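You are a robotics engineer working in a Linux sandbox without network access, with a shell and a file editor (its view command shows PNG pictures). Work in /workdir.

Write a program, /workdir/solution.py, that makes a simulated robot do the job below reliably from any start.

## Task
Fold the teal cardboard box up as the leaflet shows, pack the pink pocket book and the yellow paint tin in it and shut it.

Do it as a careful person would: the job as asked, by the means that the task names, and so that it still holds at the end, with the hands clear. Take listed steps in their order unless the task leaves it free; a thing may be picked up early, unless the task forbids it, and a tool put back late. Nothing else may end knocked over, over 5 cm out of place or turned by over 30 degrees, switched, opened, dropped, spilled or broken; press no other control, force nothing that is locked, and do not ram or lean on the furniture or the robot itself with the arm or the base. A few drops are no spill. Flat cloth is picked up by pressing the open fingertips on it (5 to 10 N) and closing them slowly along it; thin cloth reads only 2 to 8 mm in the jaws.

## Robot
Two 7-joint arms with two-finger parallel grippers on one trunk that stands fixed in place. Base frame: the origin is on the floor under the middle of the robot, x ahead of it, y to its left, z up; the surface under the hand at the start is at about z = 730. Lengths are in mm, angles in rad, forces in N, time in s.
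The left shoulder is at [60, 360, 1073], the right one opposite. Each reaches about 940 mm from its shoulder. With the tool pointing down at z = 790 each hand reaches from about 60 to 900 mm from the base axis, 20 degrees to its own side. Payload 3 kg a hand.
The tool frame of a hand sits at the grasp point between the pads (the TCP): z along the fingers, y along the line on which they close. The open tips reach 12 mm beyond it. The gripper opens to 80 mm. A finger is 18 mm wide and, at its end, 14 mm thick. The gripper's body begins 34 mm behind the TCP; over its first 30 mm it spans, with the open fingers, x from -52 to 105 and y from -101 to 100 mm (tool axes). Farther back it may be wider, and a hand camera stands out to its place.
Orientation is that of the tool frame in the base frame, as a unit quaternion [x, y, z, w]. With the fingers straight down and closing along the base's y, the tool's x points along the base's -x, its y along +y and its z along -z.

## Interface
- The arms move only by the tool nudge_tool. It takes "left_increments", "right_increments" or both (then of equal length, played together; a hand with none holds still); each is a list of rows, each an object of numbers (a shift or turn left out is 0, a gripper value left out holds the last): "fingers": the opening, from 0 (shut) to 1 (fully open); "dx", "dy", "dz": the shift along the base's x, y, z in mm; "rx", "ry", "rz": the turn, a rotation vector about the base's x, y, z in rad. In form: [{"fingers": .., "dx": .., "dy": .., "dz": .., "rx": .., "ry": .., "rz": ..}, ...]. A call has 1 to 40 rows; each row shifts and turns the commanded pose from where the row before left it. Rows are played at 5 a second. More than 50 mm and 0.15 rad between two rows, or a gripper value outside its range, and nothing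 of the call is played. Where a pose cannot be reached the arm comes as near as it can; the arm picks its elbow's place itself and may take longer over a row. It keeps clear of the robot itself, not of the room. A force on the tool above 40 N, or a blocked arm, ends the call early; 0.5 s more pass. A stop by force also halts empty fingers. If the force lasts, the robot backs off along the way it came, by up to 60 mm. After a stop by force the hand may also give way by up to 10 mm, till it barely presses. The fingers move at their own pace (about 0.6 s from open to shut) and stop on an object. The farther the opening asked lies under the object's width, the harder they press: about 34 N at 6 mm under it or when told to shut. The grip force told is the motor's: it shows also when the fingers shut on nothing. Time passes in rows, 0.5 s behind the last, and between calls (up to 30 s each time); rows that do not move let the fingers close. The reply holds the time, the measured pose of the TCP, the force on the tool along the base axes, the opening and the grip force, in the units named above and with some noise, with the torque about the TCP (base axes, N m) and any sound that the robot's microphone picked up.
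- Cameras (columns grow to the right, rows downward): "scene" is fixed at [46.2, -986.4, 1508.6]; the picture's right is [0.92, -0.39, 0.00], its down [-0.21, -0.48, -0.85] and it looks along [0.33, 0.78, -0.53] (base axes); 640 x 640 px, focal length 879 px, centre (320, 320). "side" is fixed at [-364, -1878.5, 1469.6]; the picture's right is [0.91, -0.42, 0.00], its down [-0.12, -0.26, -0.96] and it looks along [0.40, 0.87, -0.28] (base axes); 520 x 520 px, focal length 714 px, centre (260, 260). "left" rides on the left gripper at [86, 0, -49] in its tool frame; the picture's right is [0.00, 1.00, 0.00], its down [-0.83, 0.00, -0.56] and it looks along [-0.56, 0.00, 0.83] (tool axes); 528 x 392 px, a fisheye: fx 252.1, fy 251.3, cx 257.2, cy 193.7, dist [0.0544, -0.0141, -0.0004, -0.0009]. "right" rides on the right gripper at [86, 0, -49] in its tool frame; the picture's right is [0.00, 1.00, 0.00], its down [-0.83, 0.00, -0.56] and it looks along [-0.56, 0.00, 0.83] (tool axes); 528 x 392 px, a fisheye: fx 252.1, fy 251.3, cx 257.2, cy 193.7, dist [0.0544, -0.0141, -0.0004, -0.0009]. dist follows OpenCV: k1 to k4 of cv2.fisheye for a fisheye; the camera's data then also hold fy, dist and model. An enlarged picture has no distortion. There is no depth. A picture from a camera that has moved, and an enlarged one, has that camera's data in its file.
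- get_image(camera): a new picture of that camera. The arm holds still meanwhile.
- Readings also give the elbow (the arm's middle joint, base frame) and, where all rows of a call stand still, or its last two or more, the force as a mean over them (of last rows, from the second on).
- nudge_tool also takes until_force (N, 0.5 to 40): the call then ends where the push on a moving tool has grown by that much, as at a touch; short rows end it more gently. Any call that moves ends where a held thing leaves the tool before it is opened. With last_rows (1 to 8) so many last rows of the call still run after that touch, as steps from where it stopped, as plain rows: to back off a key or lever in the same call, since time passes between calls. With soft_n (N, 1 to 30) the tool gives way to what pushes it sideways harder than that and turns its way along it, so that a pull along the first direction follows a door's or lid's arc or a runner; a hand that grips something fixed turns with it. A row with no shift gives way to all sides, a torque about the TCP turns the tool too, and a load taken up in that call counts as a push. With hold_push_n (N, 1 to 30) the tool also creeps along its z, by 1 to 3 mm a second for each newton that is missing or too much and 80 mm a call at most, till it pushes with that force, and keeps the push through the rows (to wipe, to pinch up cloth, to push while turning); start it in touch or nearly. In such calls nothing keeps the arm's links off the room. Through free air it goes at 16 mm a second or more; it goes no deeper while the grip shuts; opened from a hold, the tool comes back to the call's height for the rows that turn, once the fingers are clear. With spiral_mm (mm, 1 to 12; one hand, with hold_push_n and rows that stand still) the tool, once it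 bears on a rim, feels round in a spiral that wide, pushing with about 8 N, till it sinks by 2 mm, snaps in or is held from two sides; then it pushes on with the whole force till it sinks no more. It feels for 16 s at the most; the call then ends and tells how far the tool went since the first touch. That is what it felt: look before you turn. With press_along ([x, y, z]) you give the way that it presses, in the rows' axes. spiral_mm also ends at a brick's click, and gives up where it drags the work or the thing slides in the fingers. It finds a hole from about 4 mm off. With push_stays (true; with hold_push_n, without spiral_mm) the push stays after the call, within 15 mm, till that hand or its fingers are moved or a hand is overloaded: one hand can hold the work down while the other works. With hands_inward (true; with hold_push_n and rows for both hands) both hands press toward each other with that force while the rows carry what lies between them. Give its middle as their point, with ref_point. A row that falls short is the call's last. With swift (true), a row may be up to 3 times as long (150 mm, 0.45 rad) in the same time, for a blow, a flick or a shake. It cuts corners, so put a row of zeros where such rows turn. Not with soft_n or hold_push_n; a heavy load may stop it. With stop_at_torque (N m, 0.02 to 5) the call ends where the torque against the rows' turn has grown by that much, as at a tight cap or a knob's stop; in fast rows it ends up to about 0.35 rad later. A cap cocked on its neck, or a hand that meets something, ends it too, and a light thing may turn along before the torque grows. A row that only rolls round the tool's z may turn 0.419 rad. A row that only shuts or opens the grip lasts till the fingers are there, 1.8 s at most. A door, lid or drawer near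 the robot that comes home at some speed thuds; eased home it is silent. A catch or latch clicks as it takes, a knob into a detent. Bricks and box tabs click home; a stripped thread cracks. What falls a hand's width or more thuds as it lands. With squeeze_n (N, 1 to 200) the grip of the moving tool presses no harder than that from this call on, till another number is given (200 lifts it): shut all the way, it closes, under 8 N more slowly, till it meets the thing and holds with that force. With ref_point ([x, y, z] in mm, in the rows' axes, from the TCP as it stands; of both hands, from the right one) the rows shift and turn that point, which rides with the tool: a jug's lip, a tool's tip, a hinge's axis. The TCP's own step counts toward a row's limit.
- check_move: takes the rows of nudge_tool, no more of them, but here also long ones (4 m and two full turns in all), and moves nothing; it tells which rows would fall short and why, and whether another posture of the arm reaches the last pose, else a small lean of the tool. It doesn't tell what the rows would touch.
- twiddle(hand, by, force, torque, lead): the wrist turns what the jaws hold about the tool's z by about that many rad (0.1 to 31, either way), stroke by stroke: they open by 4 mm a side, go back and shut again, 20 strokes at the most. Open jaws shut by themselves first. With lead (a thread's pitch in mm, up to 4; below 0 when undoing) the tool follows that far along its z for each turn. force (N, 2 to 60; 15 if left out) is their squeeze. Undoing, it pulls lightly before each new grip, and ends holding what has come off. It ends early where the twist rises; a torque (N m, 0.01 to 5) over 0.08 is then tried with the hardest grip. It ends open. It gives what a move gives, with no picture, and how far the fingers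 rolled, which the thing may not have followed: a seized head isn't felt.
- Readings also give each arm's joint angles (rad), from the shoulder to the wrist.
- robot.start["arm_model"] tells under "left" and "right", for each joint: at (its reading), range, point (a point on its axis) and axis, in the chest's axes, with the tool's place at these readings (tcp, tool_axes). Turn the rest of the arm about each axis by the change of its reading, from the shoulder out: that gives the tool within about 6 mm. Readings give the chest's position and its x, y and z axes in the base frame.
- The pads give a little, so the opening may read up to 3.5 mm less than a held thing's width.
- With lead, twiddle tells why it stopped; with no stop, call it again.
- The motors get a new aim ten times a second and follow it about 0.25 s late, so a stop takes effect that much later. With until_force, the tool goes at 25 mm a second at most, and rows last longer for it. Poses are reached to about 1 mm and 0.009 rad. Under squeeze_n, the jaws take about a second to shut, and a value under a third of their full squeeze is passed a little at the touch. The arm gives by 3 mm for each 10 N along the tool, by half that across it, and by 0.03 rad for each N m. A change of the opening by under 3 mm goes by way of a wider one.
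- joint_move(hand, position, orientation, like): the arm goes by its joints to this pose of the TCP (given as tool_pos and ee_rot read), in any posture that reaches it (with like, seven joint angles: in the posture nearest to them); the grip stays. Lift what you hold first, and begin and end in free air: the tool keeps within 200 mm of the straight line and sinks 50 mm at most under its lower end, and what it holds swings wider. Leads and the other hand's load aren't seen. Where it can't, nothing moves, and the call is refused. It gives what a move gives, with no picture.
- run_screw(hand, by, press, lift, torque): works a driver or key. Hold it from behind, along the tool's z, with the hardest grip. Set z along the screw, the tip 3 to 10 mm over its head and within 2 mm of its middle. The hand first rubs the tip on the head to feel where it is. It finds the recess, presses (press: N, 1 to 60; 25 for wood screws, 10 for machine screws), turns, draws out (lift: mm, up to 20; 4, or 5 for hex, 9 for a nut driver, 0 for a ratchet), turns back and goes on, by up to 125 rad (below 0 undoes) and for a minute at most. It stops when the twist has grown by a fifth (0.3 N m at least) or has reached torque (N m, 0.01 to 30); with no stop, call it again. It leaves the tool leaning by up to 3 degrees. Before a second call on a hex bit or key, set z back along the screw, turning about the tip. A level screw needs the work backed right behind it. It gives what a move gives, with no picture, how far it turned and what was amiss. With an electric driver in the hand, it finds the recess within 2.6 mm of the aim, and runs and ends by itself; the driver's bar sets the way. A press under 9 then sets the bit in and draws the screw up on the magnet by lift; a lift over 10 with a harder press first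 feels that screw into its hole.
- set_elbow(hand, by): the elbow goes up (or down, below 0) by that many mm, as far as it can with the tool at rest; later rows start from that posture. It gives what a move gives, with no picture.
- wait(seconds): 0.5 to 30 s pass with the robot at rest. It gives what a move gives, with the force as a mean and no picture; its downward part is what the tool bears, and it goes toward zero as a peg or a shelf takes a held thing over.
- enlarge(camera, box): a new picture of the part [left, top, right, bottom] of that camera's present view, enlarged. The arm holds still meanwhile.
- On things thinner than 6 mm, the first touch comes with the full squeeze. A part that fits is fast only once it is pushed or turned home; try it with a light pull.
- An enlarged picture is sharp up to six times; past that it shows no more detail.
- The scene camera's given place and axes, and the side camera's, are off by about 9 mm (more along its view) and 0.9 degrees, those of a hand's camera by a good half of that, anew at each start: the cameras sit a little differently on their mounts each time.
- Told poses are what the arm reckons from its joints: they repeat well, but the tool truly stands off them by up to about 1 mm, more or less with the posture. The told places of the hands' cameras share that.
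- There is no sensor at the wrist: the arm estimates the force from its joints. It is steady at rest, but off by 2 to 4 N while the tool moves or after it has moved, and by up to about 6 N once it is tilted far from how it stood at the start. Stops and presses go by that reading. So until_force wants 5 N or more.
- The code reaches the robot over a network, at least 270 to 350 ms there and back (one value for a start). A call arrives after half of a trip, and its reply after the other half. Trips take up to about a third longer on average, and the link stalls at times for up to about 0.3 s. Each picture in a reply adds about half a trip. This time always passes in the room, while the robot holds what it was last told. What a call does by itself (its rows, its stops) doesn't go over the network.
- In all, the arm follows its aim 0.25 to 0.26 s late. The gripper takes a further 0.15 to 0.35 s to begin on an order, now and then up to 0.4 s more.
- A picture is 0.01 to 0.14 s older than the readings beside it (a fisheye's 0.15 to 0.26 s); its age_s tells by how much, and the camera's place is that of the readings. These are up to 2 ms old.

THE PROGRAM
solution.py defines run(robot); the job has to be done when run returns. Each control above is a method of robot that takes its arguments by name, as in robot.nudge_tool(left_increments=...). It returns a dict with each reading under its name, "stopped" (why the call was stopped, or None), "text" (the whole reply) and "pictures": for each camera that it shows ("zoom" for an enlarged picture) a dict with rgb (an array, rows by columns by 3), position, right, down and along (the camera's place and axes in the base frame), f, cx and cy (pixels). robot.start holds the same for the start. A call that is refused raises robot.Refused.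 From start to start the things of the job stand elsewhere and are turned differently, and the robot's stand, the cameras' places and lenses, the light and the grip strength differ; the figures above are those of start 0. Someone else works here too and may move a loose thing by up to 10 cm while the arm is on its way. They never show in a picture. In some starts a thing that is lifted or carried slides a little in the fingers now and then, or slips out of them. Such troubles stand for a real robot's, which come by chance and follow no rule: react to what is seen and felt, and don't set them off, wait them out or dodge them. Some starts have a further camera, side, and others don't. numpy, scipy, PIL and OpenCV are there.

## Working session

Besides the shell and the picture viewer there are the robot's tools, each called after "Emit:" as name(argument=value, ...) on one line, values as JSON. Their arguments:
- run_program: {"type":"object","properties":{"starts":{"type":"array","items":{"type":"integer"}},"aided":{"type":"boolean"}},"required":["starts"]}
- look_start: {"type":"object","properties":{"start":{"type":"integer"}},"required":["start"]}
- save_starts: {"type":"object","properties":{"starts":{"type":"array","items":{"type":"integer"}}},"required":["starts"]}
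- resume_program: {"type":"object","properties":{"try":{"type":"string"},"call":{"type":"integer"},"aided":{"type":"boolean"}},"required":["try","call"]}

Start 0 reads:
clock: 0.0
left_tool_pos: [484.2, 423.2, 966.2]
left_ee_rot: [0.001, 1.0, 0.0, 0.0]
left_force: [0.0, 0.0, 0.0]
left_torque: [0.0, 0.0, 0.0]
left_width: 80.1
left_finger_force: 0.1
left_joint angles: [-0.169, -0.195, 0.021, 2.59, 0.007, 0.747, -0.155]
left_elbow: [79.0, 362.1, 1398.9]
right_tool_pos: [600.8, 22.9, 988.9]
right_ee_rot: [0.0, 1.0, 0.0, 0.0]
right_force: [0.0, 0.0, 0.0]
right_torque: [0.0, 0.0, 0.0]
right_width: 80.1
right_finger_force: 0.1
right_joint angles: [0.56, 0.422, 0.065, 1.703, -0.031, 1.018, 0.635]
right_elbow: [231.1, -247.1, 1328.1]
chest position: [0.1, 0.1, 1073.1]
chest axes: [[1.0, 0.0, 0.0], [0.0, 1.0, 0.0], [0.0, 0.0, 1.0]]
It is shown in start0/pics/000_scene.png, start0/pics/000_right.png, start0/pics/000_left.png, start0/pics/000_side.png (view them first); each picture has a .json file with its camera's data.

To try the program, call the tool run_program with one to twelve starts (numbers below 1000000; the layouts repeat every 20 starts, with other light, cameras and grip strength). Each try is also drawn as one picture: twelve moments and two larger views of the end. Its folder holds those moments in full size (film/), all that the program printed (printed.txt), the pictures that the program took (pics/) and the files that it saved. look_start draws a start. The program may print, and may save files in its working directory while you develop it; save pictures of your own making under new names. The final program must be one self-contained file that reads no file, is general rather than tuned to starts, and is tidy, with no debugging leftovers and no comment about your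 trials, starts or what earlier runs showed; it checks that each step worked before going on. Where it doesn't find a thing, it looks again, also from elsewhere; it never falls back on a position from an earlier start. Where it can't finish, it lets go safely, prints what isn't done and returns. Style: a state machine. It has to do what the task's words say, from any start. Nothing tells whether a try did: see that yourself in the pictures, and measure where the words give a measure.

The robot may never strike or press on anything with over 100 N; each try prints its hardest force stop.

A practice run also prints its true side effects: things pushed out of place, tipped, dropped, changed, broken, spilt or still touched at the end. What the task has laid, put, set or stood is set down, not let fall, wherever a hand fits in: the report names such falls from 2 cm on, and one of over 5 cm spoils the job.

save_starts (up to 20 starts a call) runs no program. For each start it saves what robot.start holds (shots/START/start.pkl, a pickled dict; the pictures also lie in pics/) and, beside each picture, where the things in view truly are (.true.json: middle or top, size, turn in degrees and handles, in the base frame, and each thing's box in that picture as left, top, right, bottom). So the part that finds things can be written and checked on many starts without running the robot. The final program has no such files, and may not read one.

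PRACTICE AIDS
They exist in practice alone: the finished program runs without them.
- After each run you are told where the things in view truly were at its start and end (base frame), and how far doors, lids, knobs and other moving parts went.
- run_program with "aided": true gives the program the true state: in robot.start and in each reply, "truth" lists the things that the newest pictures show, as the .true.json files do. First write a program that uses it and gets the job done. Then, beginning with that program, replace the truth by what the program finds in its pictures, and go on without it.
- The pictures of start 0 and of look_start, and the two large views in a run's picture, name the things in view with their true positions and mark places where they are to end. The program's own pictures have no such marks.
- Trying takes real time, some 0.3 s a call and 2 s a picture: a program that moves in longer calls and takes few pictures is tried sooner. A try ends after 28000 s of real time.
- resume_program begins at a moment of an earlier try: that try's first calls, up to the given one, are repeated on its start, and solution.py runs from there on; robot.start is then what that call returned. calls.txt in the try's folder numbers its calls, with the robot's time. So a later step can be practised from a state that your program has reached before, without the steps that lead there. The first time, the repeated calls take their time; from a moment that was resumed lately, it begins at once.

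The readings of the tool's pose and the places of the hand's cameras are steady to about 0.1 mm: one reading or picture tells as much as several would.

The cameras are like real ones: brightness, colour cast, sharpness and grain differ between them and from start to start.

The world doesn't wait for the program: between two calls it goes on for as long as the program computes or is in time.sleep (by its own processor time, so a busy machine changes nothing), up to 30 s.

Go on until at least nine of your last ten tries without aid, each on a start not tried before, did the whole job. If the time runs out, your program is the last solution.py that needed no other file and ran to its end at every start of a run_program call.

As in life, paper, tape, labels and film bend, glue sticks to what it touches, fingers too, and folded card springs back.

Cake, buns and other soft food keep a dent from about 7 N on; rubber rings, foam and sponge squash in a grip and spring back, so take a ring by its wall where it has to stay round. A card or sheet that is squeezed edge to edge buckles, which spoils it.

```bash
cd /workdir && ls -laR . | head -50 && cat start0/pics/*.json && nproc && free -g && python3 -c "import cv2,numpy,scipy;print(cv2.__version__,numpy.__version__,scipy.__version__)"
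```

```text
.:
total 16
drwxr-xr-x  4 agent agent 4096 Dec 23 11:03 .
drwxr-xr-x 22 root  root  4096 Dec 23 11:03 ..
drwxr-xr-x  2 agent agent 4096 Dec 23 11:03 pics
drwxr-xr-x  3 agent agent 4096 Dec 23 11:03 start0

./pics:
total 8
drwxr-xr-x 2 agent agent 4096 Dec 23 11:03 .
drwxr-xr-x 4 agent agent 4096 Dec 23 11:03 ..

./start0:
total 12
drwxr-xr-x 3 agent agent 4096 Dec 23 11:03 .
drwxr-xr-x 4 agent agent 4096 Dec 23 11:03 ..
drwxr-xr-x 2 agent agent 4096 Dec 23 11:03 pics

./start0/pics:
total 1640
drwxr-xr-x 2 agent agent   4096 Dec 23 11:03 .
drwxr-xr-x 3 agent agent   4096 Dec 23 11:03 ..
-rw-r--r-- 1 agent agent    271 Jan  1  1970 000_left.json
-rw-r--r-- 1 agent agent 267278 Jan  1  1970 000_left.png
-rw-r--r-- 1 agent agent    271 Jan  1  1970 000_right.json
-rw-r--r-- 1 agent agent 273886 Jan  1  1970 000_right.png
-rw-r--r-- 1 agent agent    195 Jan  1  1970 000_scene.json
-rw-r--r-- 1 agent agent 661501 Jan  1  1970 000_scene.png
-rw-r--r-- 1 agent agent    198 Jan  1  1970 000_side.json
-rw-r--r-- 1 agent agent 443029 Jan  1  1970 000_side.png
{"position": [397.9, 423.9, 1015.5], "right": [0.002, 1.0, -0.002], "down": [0.8267, -0.0005, 0.5627], "along": [0.5627, -0.0028, -0.8267], "f": 252.1, "cx": 257.2, "cy": 193.7, "fy": 251.3, "dist": [0.0544, -0.0141, -0.0004, -0.0009], "model": "fisheye", "age_s": 0.151}{"position": [514.3, 22.1, 1037.5], "right": [0.0002, 1.0, -0.0013], "down": [0.8264, 0.0006, 0.5631], "along": [0.5631, -0.0012, -0.8264], "f": 252.1, "cx": 257.2, "cy": 193.7, "fy": 251.3, "dist": [0.0544, -0.0141, -0.0004, -0.0009], "model": "fisheye", "age_s": 0.176}{"position": [46.2, -986.4, 1508.6], "right": [0.9199, -0.3921, 0.0], "down": [-0.2061, -0.4835, -0.8508], "along": [0.3336, 0.7826, -0.5255], "f": 879.2, "cx": 320.0, "cy": 320.0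, "age_s": 0.12}{"position": [-364.0, -1878.5, 1469.6], "right": [0.9092, -0.4163, 0.0], "down": [-0.1179, -0.2575, -0.9591], "along": [0.3992, 0.872, -0.2832], "f": 714.3, "cx": 260.0, "cy": 260.0, "age_s": 0.121}2
               total        used        free      shared  buff/cache   available
Mem:               3           0           3           0           0           3
Swap:              0           0           0
4.12.0 2.3.5 1.16.1
```

View /workdir/start0/pics/000_scene.png

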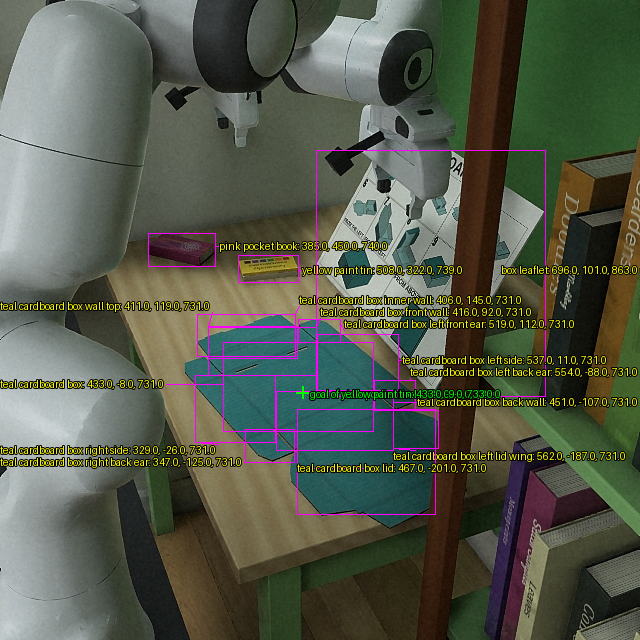

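View /workdir/start0/pics/000_right.png

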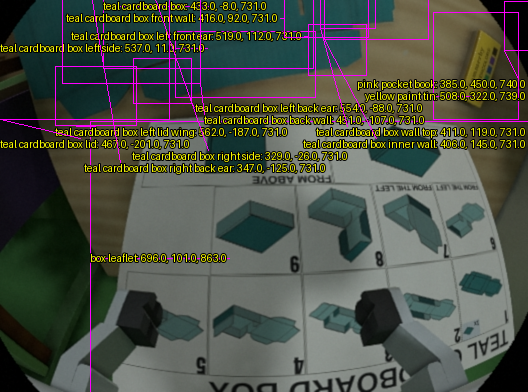

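View /workdir/start0/pics/000_left.png

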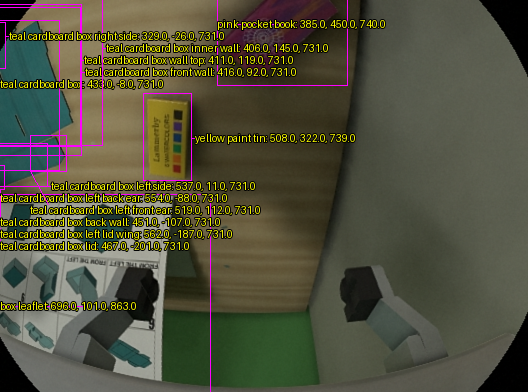

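View /workdir/start0/pics/000_side.png

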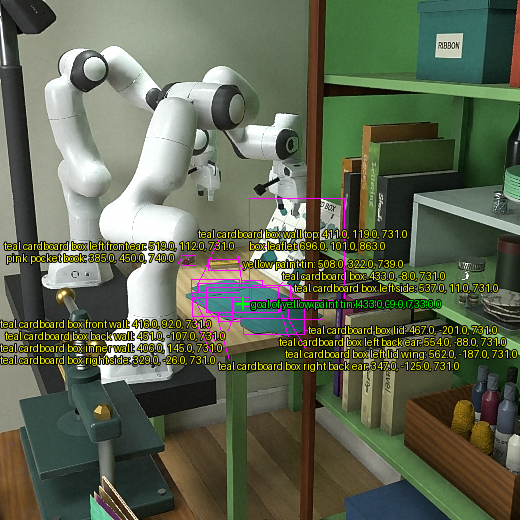

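Emit:
save_starts(starts=[0,1,2,3,4,5,6,7,8,9,10,11,12,13,14,15,16,17,18,19])

```text
shots/0: start.pkl, pics/000_scene.true.json, pics/000_right.true.json, pics/000_left.true.json, pics/000_side.true.json
shots/1: start.pkl, pics/000_scene.true.json, pics/000_right.true.json, pics/000_left.true.json, pics/000_side.true.json
shots/2: start.pkl, pics/000_scene.true.json, pics/000_right.true.json, pics/000_left.true.json, pics/000_side.true.json
shots/3: start.pkl, pics/000_scene.true.json, pics/000_right.true.json, pics/000_left.true.json, pics/000_side.true.json
shots/4: start.pkl, pics/000_scene.true.json, pics/000_right.true.json, pics/000_left.true.json, pics/000_side.true.json
shots/5: start.pkl, pics/000_scene.true.json, pics/000_right.true.json, pics/000_left.true.json, pics/000_side.true.json
shots/6: start.pkl, pics/000_scene.true.json, pics/000_right.true.json, pics/000_left.true.json, pics/000_side.true.json
shots/7: start.pkl, pics/000_scene.true.json, pics/000_right.true.json, pics/000_left.true.json, pics/000_side.true.json
shots/8: start.pkl, pics/000_scene.true.json, pics/000_right.true.json, pics/000_left.true.json, pics/000_side.true.json
shots/9: start.pkl, pics/000_scene.true.json, pics/000_right.true.json, pics/000_left.true.json, pics/000_side.true.json
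shots/10: start.pkl, pics/000_scene.true.json, pics/000_right.true.json, pics/000_left.true.json, pics/000_side.true.json
shots/11: start.pkl, pics/000_scene.true.json, pics/000_right.true.json, pics/000_left.true.json, pics/000_side.true.json
shots/12: start.pkl, pics/000_scene.true.json, pics/000_right.true.json, pics/000_left.true.json, pics/000_side.true.json
shots/13: start.pkl, pics/000_scene.true.json, pics/000_right.true.json, pics/000_left.true.json, pics/000_side.true.json
shots/14: start.pkl, pics/000_scene.true.json, pics/000_right.true.json, pics/000_left.true.json, pics/000_side.true.json
shots/15: start.pkl, pics/000_scene.true.json, pics/000_right.true.json, pics/000_left.true.json, pics/000_side.true.json
shots/16: start.pkl, pics/000_scene.true.json, pics/000_right.true.json, pics/000_left.true.json, pics/000_side.true.json
shots/17: start.pkl, pics/000_scene.true.json, pics/000_right.true.json, pics/000_left.true.json, pics/000_side.true.json
shots/18: start.pkl, pics/000_scene.true.json, pics/000_right.true.json, pics/000_left.true.json, pics/000_side.true.json
shots/19: start.pkl, pics/000_scene.true.json, pics/000_right.true.json, pics/000_left.true.json, pics/000_side.true.json
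```

```bash
cd /workdir && cat shots/0/pics/000_scene.true.json; echo; python3 -c "
import pickle
d=pickle.load(open('shots/0/start.pkl','rb'))
for k,v in d.items():
    if k=='pictures':
        for c,p in v.items(): print(c,{a:(b if a!='rgb' else b.shape) for a,b in p.items()})
    else: print(k,repr(v))
"
```

```text
{"time_s": 0.0, "things": [{"name": "teal cardboard box", "centre": [433.0, -8.0, 731.0], "size": [163.0, 153.0, 3.0], "yaw": -170.0, "tilt": 0, "foot_top_z": [730.0, 733.0], "box": [223, 342, 373, 431]}, {"name": "pink pocket book", "centre": [385.0, 450.0, 740.0], "size": [110.0, 54.0, 21.0], "yaw": -47.0, "tilt": 0, "foot_top_z": [730.0, 751.0], "box": [148, 233, 215, 266]}, {"name": "teal cardboard box inside", "top": [433.0, -9.0, 733.0], "size": [136.0, 116.0], "yaw": -170.0}, {"name": "yellow paint tin", "centre": [508.0, 322.0, 739.0], "size": [100.0, 48.0, 19.0], "yaw": 170.0, "tilt": 0, "foot_top_z": [730.0, 749.0], "box": [238, 255, 298, 282]}, {"name": "box leaflet", "centre": [696.0, 101.0, 863.0], "size": [420.0, 193.0, 265.0], "yaw": -89.0, "tilt": 0, "foot_top_z": [730.0, 995.0], "box": [316, 150, 545, 396]}, {"name": "teal cardboard box left side", "centre": [537.0, 11.0, 731.0], "moves": "turns", "axis": [0.17, -0.98, 0.0], "pivot": [513.0, 7.0, 731.0], "now": -0.0, "shut_open": [90.0, 0.0], "box": [317, 334, 398, 390]}, {"name": "teal cardboard box left back ear", "centre": [554.0, -88.0, 731.0], "handles": [[549.0, -110.0, 731.0]], "moves": "turns", "axis": [-0.98, -0.17, 0.0], "pivot": [551.0, -61.0, 731.0], "now": 0.0, "shut_open": [90.0, 0.0], "box": [374, 380, 415, 410]}, {"name": "teal cardboard box left front ear", "centre": [519.0, 112.0, 731.0], "handles": [[506.0, 132.0, 731.0]], "moves": "turns", "axis": [0.98, 0.17, 0.0],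 "pivot": [525.0, 83.0, 731.0], "now": -0.0, "shut_open": [90.0, 0.0], "box": [298, 319, 340, 342]}, {"name": "teal cardboard box front wall", "centre": [416.0, 92.0, 731.0], "moves": "turns", "axis": [0.98, 0.17, 0.0], "pivot": [420.0, 68.0, 731.0], "now": -0.0, "shut_open": [90.0, 0.0], "box": [208, 327, 316, 375]}, {"name": "teal cardboard box back wall", "centre": [451.0, -107.0, 731.0], "moves": "turns", "axis": [-0.98, -0.17, 0.0], "pivot": [447.0, -83.0, 731.0], "now": -0.0, "shut_open": [90.0, 0.0], "box": [276, 391, 393, 450]}, {"name": "teal cardboard box wall top", "centre": [411.0, 119.0, 731.0], "moves": "turns", "axis": [0.98, 0.17, 0.0], "pivot": [411.0, 115.0, 731.0], "now": -0.0, "shut_open": [90.0, 0.0], "box": [208, 326, 297, 358]}, {"name": "teal cardboard box left lid wing", "centre": [562.0, -187.0, 731.0], "handles": [[577.0, -196.0, 731.0]], "moves": "turns", "axis": [0.17, -0.98, 0.0], "pivot": [543.0, -188.0, 731.0], "now": 0.0, "shut_open": [90.0, 0.0], "box": [393, 410, 438, 448]}, {"name": "teal cardboard box inner wall", "centre": [406.0, 145.0, 731.0], "handles": [[403.0, 160.0, 731.0]], "moves": "turns", "axis": [0.98, 0.17, 0.0], "pivot": [410.0, 122.0, 731.0], "now": 0.0, "shut_open": [90.0, 0.0], "box": [197, 314, 295, 356]}, {"name": "teal cardboard box lid", "centre": [467.0, -201.0, 731.0], "moves": "turns", "axis": [-0.98, -0.17, 0.0], "pivot": [455.0, -130.0, 731.0], "now": 0.0, "shut_open": [90.0, 0.0], "box": [297, 409, 435, 514]}, {"name": "teal cardboard box right side", "centre": [329.0, -26.0, 731.0], "moves": "turns", "axis": [-0.17, 0.98, 0.0], "pivot": [353.0, -22.0, 731.0], "now": 0.0, "shut_open": [90.0, 0.0], "box": [195, 375, 275, 442]}, {"name": "teal cardboard box right back ear", "centre": [347.0, -125.0, 731.0], "handles":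 [[355.0, -144.0, 731.0]], "moves": "turns", "axis": [-0.98, -0.17, 0.0], "pivot": [341.0, -98.0, 731.0], "now": 0.0, "shut_open": [90.0, 0.0], "box": [245, 429, 294, 462]}]}
stopped None
text 'clock: 0.0\nleft_tool_pos: [484.2, 423.2, 966.2]\nleft_ee_rot: [0.001, 1.0, 0.0, 0.0]\nleft_force: [0.0, 0.0, 0.0]\nleft_torque: [0.0, 0.0, 0.0]\nleft_width: 80.1\nleft_finger_force: 0.1\nleft_joint angles: [-0.169, -0.195, 0.021, 2.59, 0.007, 0.747, -0.155]\nleft_elbow: [79.0, 362.1, 1398.9]\nright_tool_pos: [600.8, 22.9, 988.9]\nright_ee_rot: [0.0, 1.0, 0.0, 0.0]\nright_force: [0.0, 0.0, 0.0]\nright_torque: [0.0, 0.0, 0.0]\nright_width: 80.1\nright_finger_force: 0.1\nright_joint angles: [0.56, 0.422, 0.065, 1.703, -0.031, 1.018, 0.635]\nright_elbow: [231.1, -247.1, 1328.1]\nchest position: [0.1, 0.1, 1073.1]\nchest axes: [[1.0, 0.0, 0.0], [0.0, 1.0, 0.0], [0.0, 0.0, 1.0]]'
clock 0.0
left_tool_pos [484.2, 423.2, 966.2]
left_ee_rot [0.001, 1.0, 0.0, 0.0]
left_force [0.0, 0.0, 0.0]
left_torque [0.0, 0.0, 0.0]
left_width 80.1
left_finger_force 0.1
left_joint angles [-0.169, -0.195, 0.021, 2.59, 0.007, 0.747, -0.155]
left_elbow [79.0, 362.1, 1398.9]
right_tool_pos [600.8, 22.9, 988.9]
right_ee_rot [0.0, 1.0, 0.0, 0.0]
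right_force [0.0, 0.0, 0.0]
right_torque [0.0, 0.0, 0.0]
right_width 80.1
right_finger_force 0.1
right_joint angles [0.56, 0.422, 0.065, 1.703, -0.031, 1.018, 0.635]
right_elbow [231.1, -247.1, 1328.1]
chest position [0.1, 0.1, 1073.1]
chest axes [[1.0, 0.0, 0.0], [0.0, 1.0, 0.0], [0.0, 0.0, 1.0]]
scene {'position': array([  46.2, -986.4, 1508.6]), 'right': array([ 0.9199, -0.3921,  0.    ]), 'down': array([-0.2061, -0.4835, -0.8508]), 'along': array([ 0.3336,  0.7826, -0.5255]), 'f': 879.2, 'cx': 320.0, 'cy': 320.0, 'age_s': 0.12, 'rgb': (640, 640, 3)}
right {'position': array([ 514.3,   22.1, 1037.5]), 'right': array([ 2.0e-04,  1.0e+00, -1.3e-03]), 'down': array([8.264e-01, 6.000e-04, 5.631e-01]), 'along': array([ 0.5631, -0.0012, -0.8264]), 'f': 252.1, 'cx': 257.2, 'cy': 193.7, 'fy': 251.3, 'dist': array([ 0.0544, -0.0141, -0.0004, -0.0009]), 'model': 'fisheye', 'age_s': 0.176, 'rgb': (392, 528, 3)}
left {'position': array([ 397.9,  423.9, 1015.5]), 'right': array([ 0.002,  1.   , -0.002]), 'down': array([ 8.267e-01, -5.000e-04,  5.627e-01]), 'along': array([ 0.5627, -0.0028, -0.8267]), 'f': 252.1, 'cx': 257.2, 'cy': 193.7, 'fy': 251.3, 'dist': array([ 0.0544, -0.0141, -0.0004, -0.0009]), 'model': 'fisheye', 'age_s': 0.151, 'rgb': (392, 528, 3)}
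side {'position': array([ -364. , -1878.5,  1469.6]), 'right': array([ 0.9092, -0.4163,  0.    ]), 'down': array([-0.1179, -0.2575, -0.9591]), 'along': array([ 0.3992,  0.872 , -0.2832]), 'f': 714.3, 'cx': 260.0, 'cy': 260.0, 'age_s': 0.121, 'rgb': (520, 520, 3)}
arm_model {'left': {'at': [-0.16947, -0.19583, 0.02164, 2.59007, 0.00646, 0.74735, -0.15499], 'range': [[-2.86234, 2.86234], [-1.72788, 1.72788], [-2.86234, 2.86234], [0.10472, 3.03687], [-2.86234, 2.86234], [-0.57596, 3.12414], [-3.64774, 2.07694]], 'point': [[60.0, 360.0, 0.0], [60.0, 360.0, 0.0], [-0.6, 349.6, 310.0], [79.5, 361.5, 326.0], [397.3, 410.0, 100.4], [397.3, 410.0, 100.4], [484.2, 423.4, -6.7]], 'axis': [[0.0, 0.0, -1.0], [-0.1687, 0.9857, 0.0], [0.1917, 0.0328, -0.9809], [-0.1478, 0.989, 0.0042], [-0.6716, -0.1035, 0.7336], [-0.1525, 0.9883, -0.0002], [0.0002, 0.0002, 1.0]], 'slides': [False, False, False, False, False, False, False], 'tcp': [484.2, 423.4, -106.7], 'tool_axes': [[-1.0, 0.0019, 0.0002], [0.0019, 1.0, -0.0002], [-0.0002, -0.0002, -1.0]]}, 'right': {'at': [0.55955, 0.42202, 0.06493, 1.70309, -0.03142, 1.01735, 0.6353], 'range': [[-2.86234, 2.86234], [-1.72788, 1.72788], [-2.86234, 2.86234], [0.10472, 3.03687], [-2.86234, 2.86234], [-0.57596, 3.12414], [-3.64774, 2.07694]], 'point': [[60.0, -360.0, 0.0], [60.0, -360.0, 0.0], [169.7, -291.3, 288.3], [230.5, -246.9, 254.5], [529.9, -29.4, 122.9], [529.9, -29.4, 122.9], [600.8, 22.8, 15.9]], 'axis': [[0.0, 0.0, 1.0], [-0.5308, 0.8475, 0.0], [0.3472, 0.2174, 0.9123], [-0.5798, 0.8143, 0.0266], [0.6849, 0.5048, -0.5255], [-0.5934, 0.8049, -0.0001], [0.0002, 0.0, -1.0]], 'slides': [False, False, False, False, False, False, False], 'tcp': [600.8, 22.8, -84.1], 'tool_axes': [[-1.0, 0.0, -0.0002], [0.0, 1.0, 0.0], [0.0002, 0.0, -1.0]]}}
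```

```bash
cd /workdir && mkdir -p tmp && python3 -c "
from PIL import Image
for k in range(0,20,6):
    W=Image.new('RGB',(640*3,640*2))
    for i in range(6):
        if k+i<20: W.paste(Image.open(f'shots/{k+i}/pics/000_scene.png'),(640*(i%3),640*(i//3)))
    W.save(f'tmp/m{k}.png')
"
```

```text
(no output)
```

View /workdir/tmp/m0.png

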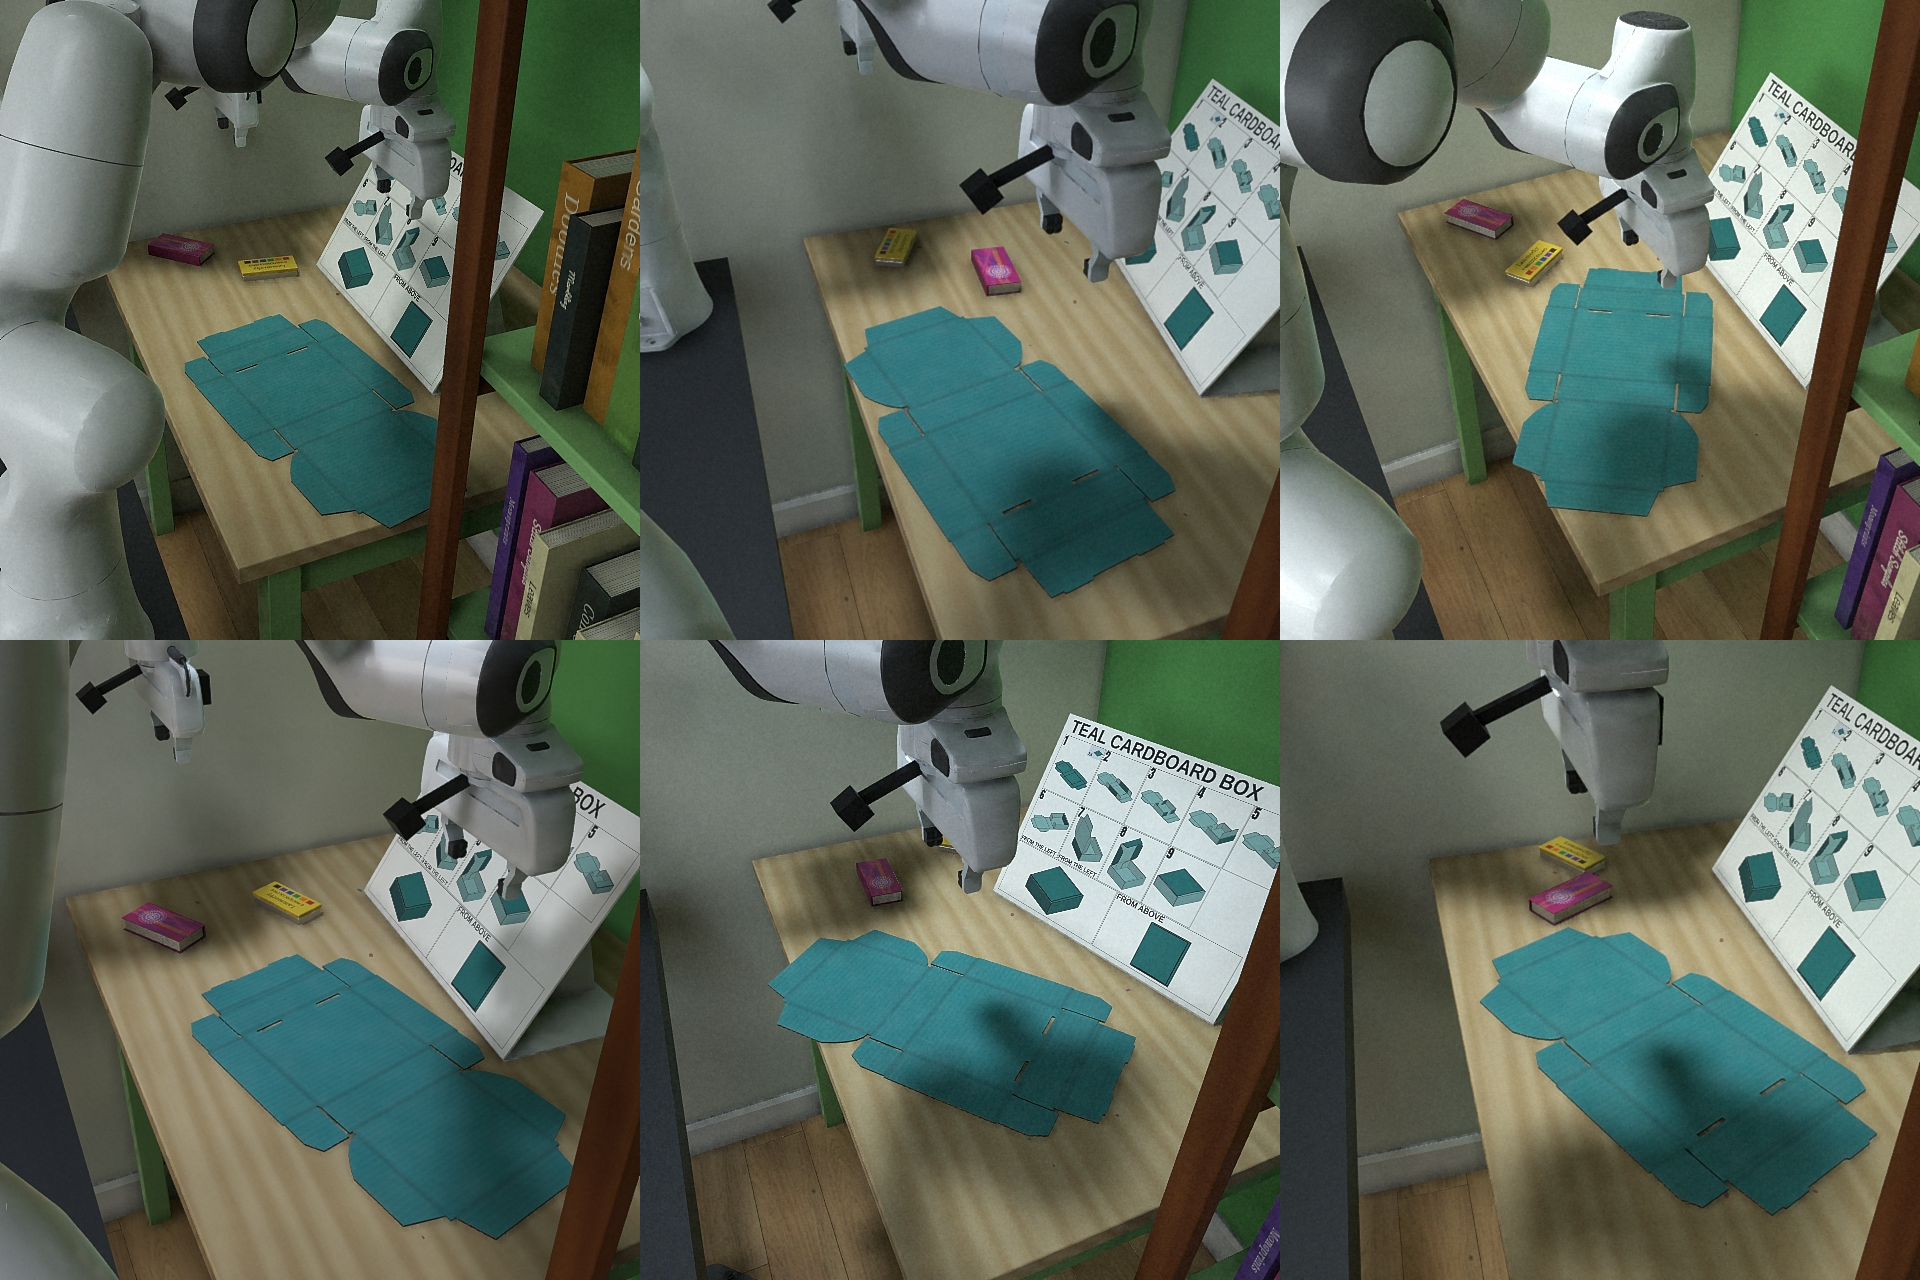

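View /workdir/tmp/m6.png

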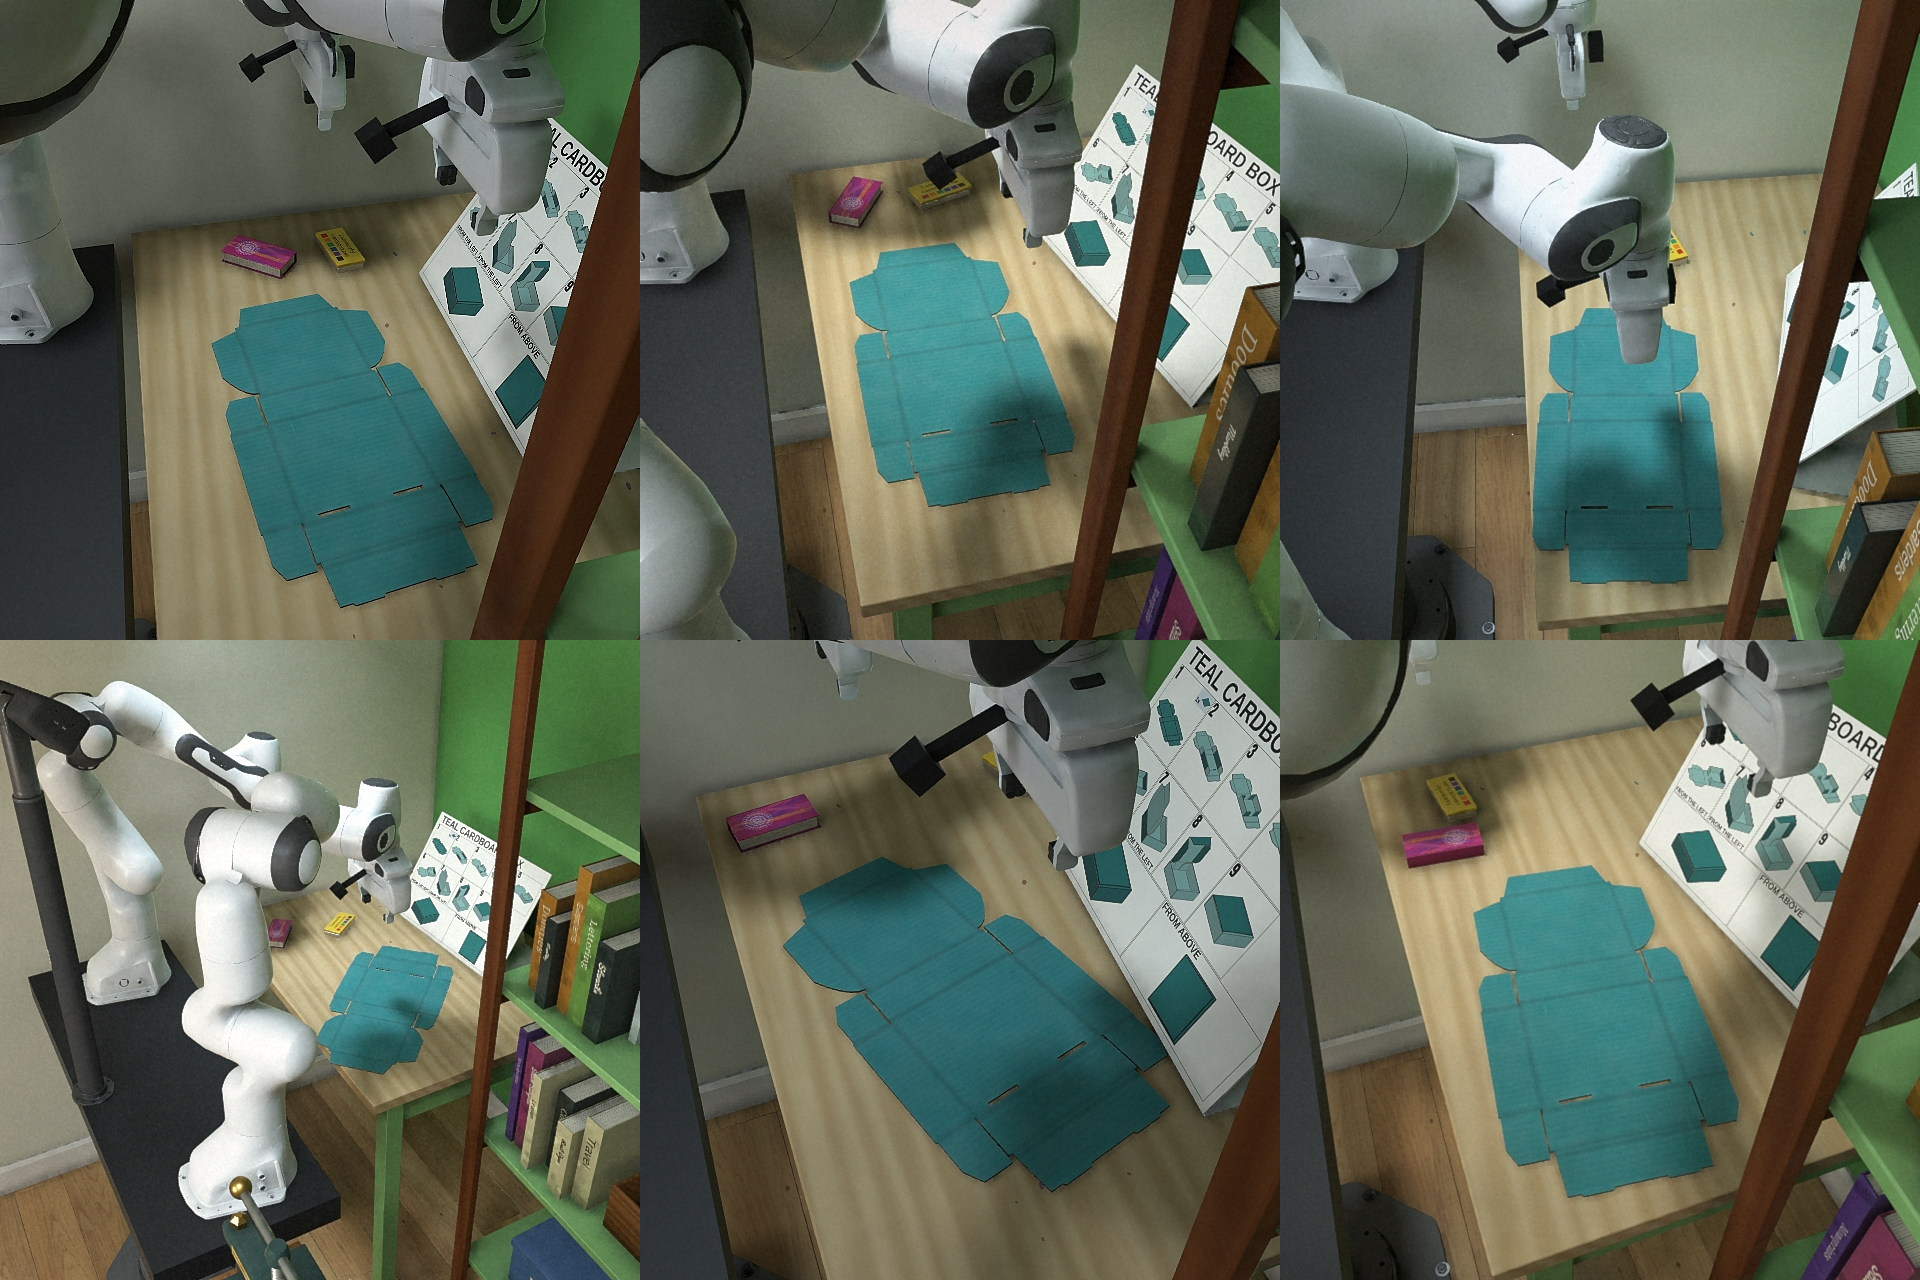

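```bash
cd /workdir && cat > tmp/summ.py <<'E'
import json,glob,pickle,numpy as np
for s in range(20):
    T={}
    for f in glob.glob(f'shots/{s}/pics/*.true.json'):
        for t in json.load(open(f))['things']: T[t['name']]=t
    d=pickle.load(open(f'shots/{s}/start.pkl','rb'))
    print(s, 'L',d['left_tool_pos'],'R',d['right_tool_pos'],'chest',d['chest position'],'scene',d['pictures']['scene']['position'])
    for n,t in T.items():
        if 'size' in t: print('    ',n,t.get('centre',t.get('top')),t['size'],t['yaw'])
E
python3 tmp/summ.py | sed 's/\.0//g'
```

```text
0 L [484.2, 423.2, 966.2] R [600.8, 22.9, 988.9] chest [0.1, 0.1, 1073.1] scene [  46.2 -986.4 1508.6]
     teal cardboard box [433, -8, 731] [163, 153, 3] -170
     pink pocket book [385, 450, 740] [110, 54, 21] -47
     teal cardboard box inside [433, -9, 733] [136, 116] -170
     yellow paint tin [508, 322, 739] [100, 48, 19] 170
     box leaflet [696, 101, 863] [420, 193, 265] -89
1 L [383.7, 407.6, 1063.9] R [480.5, -68.9, 1006.8] chest [-0, 0.1, 1073.2] scene [ 176.1 -609.4 1349.8]
     teal cardboard box [443, -55, 731] [163, 153, 3] 10
     pink pocket book [558, 314, 740] [110, 54, 21] -97
     teal cardboard box inside [443, -53, 733] [136, 116] 10
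     yellow paint tin [429, 437, 739] [100, 48, 19] -118
2 L [402.9, 325, 1072.1] R [515.8, -83.1, 983.1] chest [-0.1, -0.1, 1073] scene [ 118.5 -829.3 1594.8]
     teal cardboard box [547, 40, 731] [163, 153, 3] 147
     pink pocket book [461, 437, 740] [110, 54, 21] 124
     teal cardboard box inside [546, 39, 733] [136, 116] 147
     yellow paint tin [500, 274, 739] [100, 48, 19] 35
3 L [393.7, 398, 998] R [590.5, -21.8, 977.5] chest [0, 0.2, 1073] scene [ 135.2 -638.8 1361.3]
     teal cardboard box [469, 57, 731] [163, 153, 3] -166
     pink pocket book [351, 377, 740] [110, 54, 21] 121
     teal cardboard box inside [470, 56, 733] [136, 116] -166
     yellow paint tin [537, 371, 739] [100, 48, 19] 111
     box leaflet [742, 148, 863] [420, 193, 265] -94
4 L [454.5, 345.3, 1066.7] R [483.1, -39.9, 1019.2] chest [-0.1, 0.1, 1073] scene [ 271.4 -556.5 1344.2]
     teal cardboard box [544, -13, 731] [163, 153, 3] 39
     pink pocket book [524, 367, 740] [110, 54, 21] -94
     teal cardboard box inside [543, -12, 733] [136, 116] 39
     yellow paint tin [712, 424, 739] [100, 48, 19] 138
5 L [531.8, 390.3, 1034.8] R [408.8, -34.3, 1065] chest [0.1, -0, 1073.1] scene [ 269.3 -607.5 1337.7]
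     teal cardboard box [523, -18, 731] [163, 153, 3] 24
     pink pocket book [474, 348, 740] [110, 54, 21] -152
     teal cardboard box inside [522, -16, 733] [136, 116] 24
     yellow paint tin [503, 467, 739] [100, 48, 19] -58
6 L [493.3, 443.3, 966.6] R [538.3, 15.1, 1057] chest [-0.1, 0, 1073] scene [ 260.8 -534.5 1397.4]
     teal cardboard box [429, -12, 731] [163, 153, 3] 5
     pink pocket book [390, 406, 740] [110, 54, 21] 140
     teal cardboard box inside [429, -11, 733] [136, 116] 5
     yellow paint tin [521, 395, 739] [100, 48, 19] -83
     box leaflet [724, 101, 863] [420, 193, 265] -90
7 L [439.1, 380.9, 996.8] R [483.6, -36.8, 1026.2] chest [0, 0, 1073.1] scene [ 231.9 -799.8 1612.3]
     teal cardboard box [417, -25, 731] [163, 153, 3] -1
     pink pocket book [344, 416, 740] [110, 54, 21] -120
     teal cardboard box inside [417, -23, 733] [136, 116] -1
     yellow paint tin [488, 416, 739] [100, 48, 19] 17
8 L [445.7, 435.2, 1024.2] R [480.8, -63.4, 999.1] chest [-0.2, 0.2, 1072.9] scene [ 376.9 -795.4 1787.7]
     teal cardboard box [478, -91, 731] [163, 153, 3] -5
     pink pocket book [467, 407, 740] [110, 54, 21] -69
     teal cardboard box inside [478, -89, 733] [136, 116] -5
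     yellow paint tin [599, 356, 739] [100, 48, 19] 105
9 L [437.8, 398.9, 999.6] R [479.3, -75.2, 1048.4] chest [0.2, 0, 1073.1] scene [ -356.6 -1465.4  2021.7]
     teal cardboard box [587, 21, 731] [163, 153, 3] 134
     pink pocket book [443, 374, 740] [110, 54, 21] -128
     teal cardboard box inside [586, 20, 733] [136, 116] 134
     yellow paint tin [608, 332, 739] [100, 48, 19] 35
10 L [419.2, 335, 990.1] R [483.3, -43.5, 1043.5] chest [-0, 0, 1073.1] scene [ 236.7 -536.8 1454.9]
     teal cardboard box [473, 3, 731] [163, 153, 3] 16
     pink pocket book [328, 425, 740] [110, 54, 21] -173
     teal cardboard box inside [472, 5, 733] [136, 116] 16
     yellow paint tin [672, 416, 739] [100, 48, 19] 107
     box leaflet [731, 35, 863] [420, 193, 265] -94
11 L [394.9, 396.4, 979.8] R [632.5, -31.6, 1040.4] chest [-0.1, 0, 1072.9] scene [ 281.6 -581.1 1434.8]
     teal cardboard box [476, -94, 731] [163, 153, 3] -7
     pink pocket book [380, 308, 740] [110, 54, 21] -3
     teal cardboard box inside [476, -93, 733] [136, 116] -7
     yellow paint tin [417, 420, 739] [100, 48, 19] 97
     box leaflet [785, 35, 863] [420, 193, 265] -80
     brown sample album [679, -412, 1096] [44, 182, 218] -90
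12 L [528.8, 416.8, 967.6] R [484.3, -14.1, 969.8] chest [-0.1, -0, 1073.1] scene [ -88.2   20.2 1492.1]
     teal cardboard box [368, -9, 731] [163, 153, 3] -19
     pink pocket book [385, 350, 740] [110, 54, 21] 110
     teal cardboard box inside [369, -8, 733] [136, 116] -19
     yellow paint tin [609, 325, 739] [100, 48, 19] -107
     box leaflet [667, -14, 863] [420, 193, 265] -95
13 L [473.3, 389.7, 983.8] R [557.5, -99.3, 1018.9] chest [0.1, -0.1, 1073.2] scene [ 656.4 -547.6 1441.2]
     teal cardboard box [618, -23, 731] [163, 153, 3] 44
     pink pocket book [724, 362, 740] [110, 54, 21] -19
     teal cardboard box inside [617, -22, 733] [136, 116] 44
     yellow paint tin [605, 468, 739] [100, 48, 19] 167
14 L [353.8, 433.6, 1027.5] R [563.7, 12.5, 1001.7] chest [0, 0.1, 1073] scene [ 710.  -289.9 1540.6]
     teal cardboard box [379, -26, 731] [163, 153, 3] 4
     pink pocket book [283, 337, 740] [110, 54, 21] 177
     teal cardboard box inside [379, -24, 733] [136, 116] 4
     yellow paint tin [506, 461, 739] [100, 48, 19] 80
     box leaflet [657, 141, 863] [420, 193, 265] -76
15 L [433.1, 421.4, 991.3] R [543.1, -1.5, 1030.3] chest [-0.1, 0.1, 1073.1] scene [ 130.9 -497.6 1388. ]
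     teal cardboard box [454, 91, 731] [163, 153, 3] -168
     pink pocket book [503, 390, 740] [110, 54, 21] -37
     teal cardboard box inside [455, 89, 733] [136, 116] -168
     yellow paint tin [690, 389, 739] [100, 48, 19] -134
16 L [465.1, 279.1, 1052.2] R [531.4, -137.5, 968.9] chest [-0, -0.1, 1073] scene [  108.3 -1130.7  1874.6]
     teal cardboard box [464, -48, 731] [163, 153, 3] 3
     pink pocket book [451, 388, 740] [110, 54, 21] 88
     teal cardboard box inside [464, -47, 733] [136, 116] 3
     yellow paint tin [569, 335, 739] [100, 48, 19] -33
     box leaflet [810, -33, 863] [420, 193, 265] -80
17 L [438, 346.6, 1042.5] R [483.8, -43.5, 977] chest [0.1, 0, 1073] scene [ 307.8 -597.  1346.4]
     teal cardboard box [579, -40, 731] [163, 153, 3] 24
     pink pocket book [538, 355, 740] [110, 54, 21] -80
     teal cardboard box inside [578, -38, 733] [136, 116] 24
     yellow paint tin [667, 391, 739] [100, 48, 19] -125
18 L [352.3, 435.8, 1038.7] R [537, -8.1, 1016.7] chest [0, -0.1, 1073.1] scene [ 258.2 -584.6 1353.7]
     teal cardboard box [411, -2, 731] [163, 153, 3] 20
     pink pocket book [339, 469, 740] [110, 54, 21] -156
     teal cardboard box inside [410, 0, 733] [136, 116] 20
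     yellow paint tin [547, 434, 739] [100, 48, 19] 108
     box leaflet [712, 35, 863] [420, 193, 265] -82
19 L [534.5, 386.1, 1062.7] R [481.3, -60.7, 967.8] chest [-0.2, 0.1, 1073.2] scene [ 347.1 -561.8 1535. ]
     teal cardboard box [581, 10, 731] [163, 153, 3] -173
     pink pocket book [504, 386, 740] [110, 54, 21] -94
     teal cardboard box inside [581, 9, 733] [136, 116] -173
     yellow paint tin [447, 254, 739] [100, 48, 19] 91
```

```bash
cd /workdir && cat > solution.py <<'E'
import numpy as np
from PIL import Image
def rows(d,n):
    return [dict(dx=d[0]/n,dy=d[1]/n,dz=d[2]/n)]*n
def run(robot):
    s=robot.start
    for t in s.get('truth',[]): print(t)
    r=robot.nudge_tool(right_increments=rows([-50,-300,100],10))
    print(r['text']); print(r.keys())
    r=robot.get_image(camera='scene')
    print(r['text']); print(r.keys())
    Image.fromarray(r['pictures']['scene']['rgb']).save('sc.png')
    for t in r.get('truth',[]): print(t)
E
```

```text
(no output)
```

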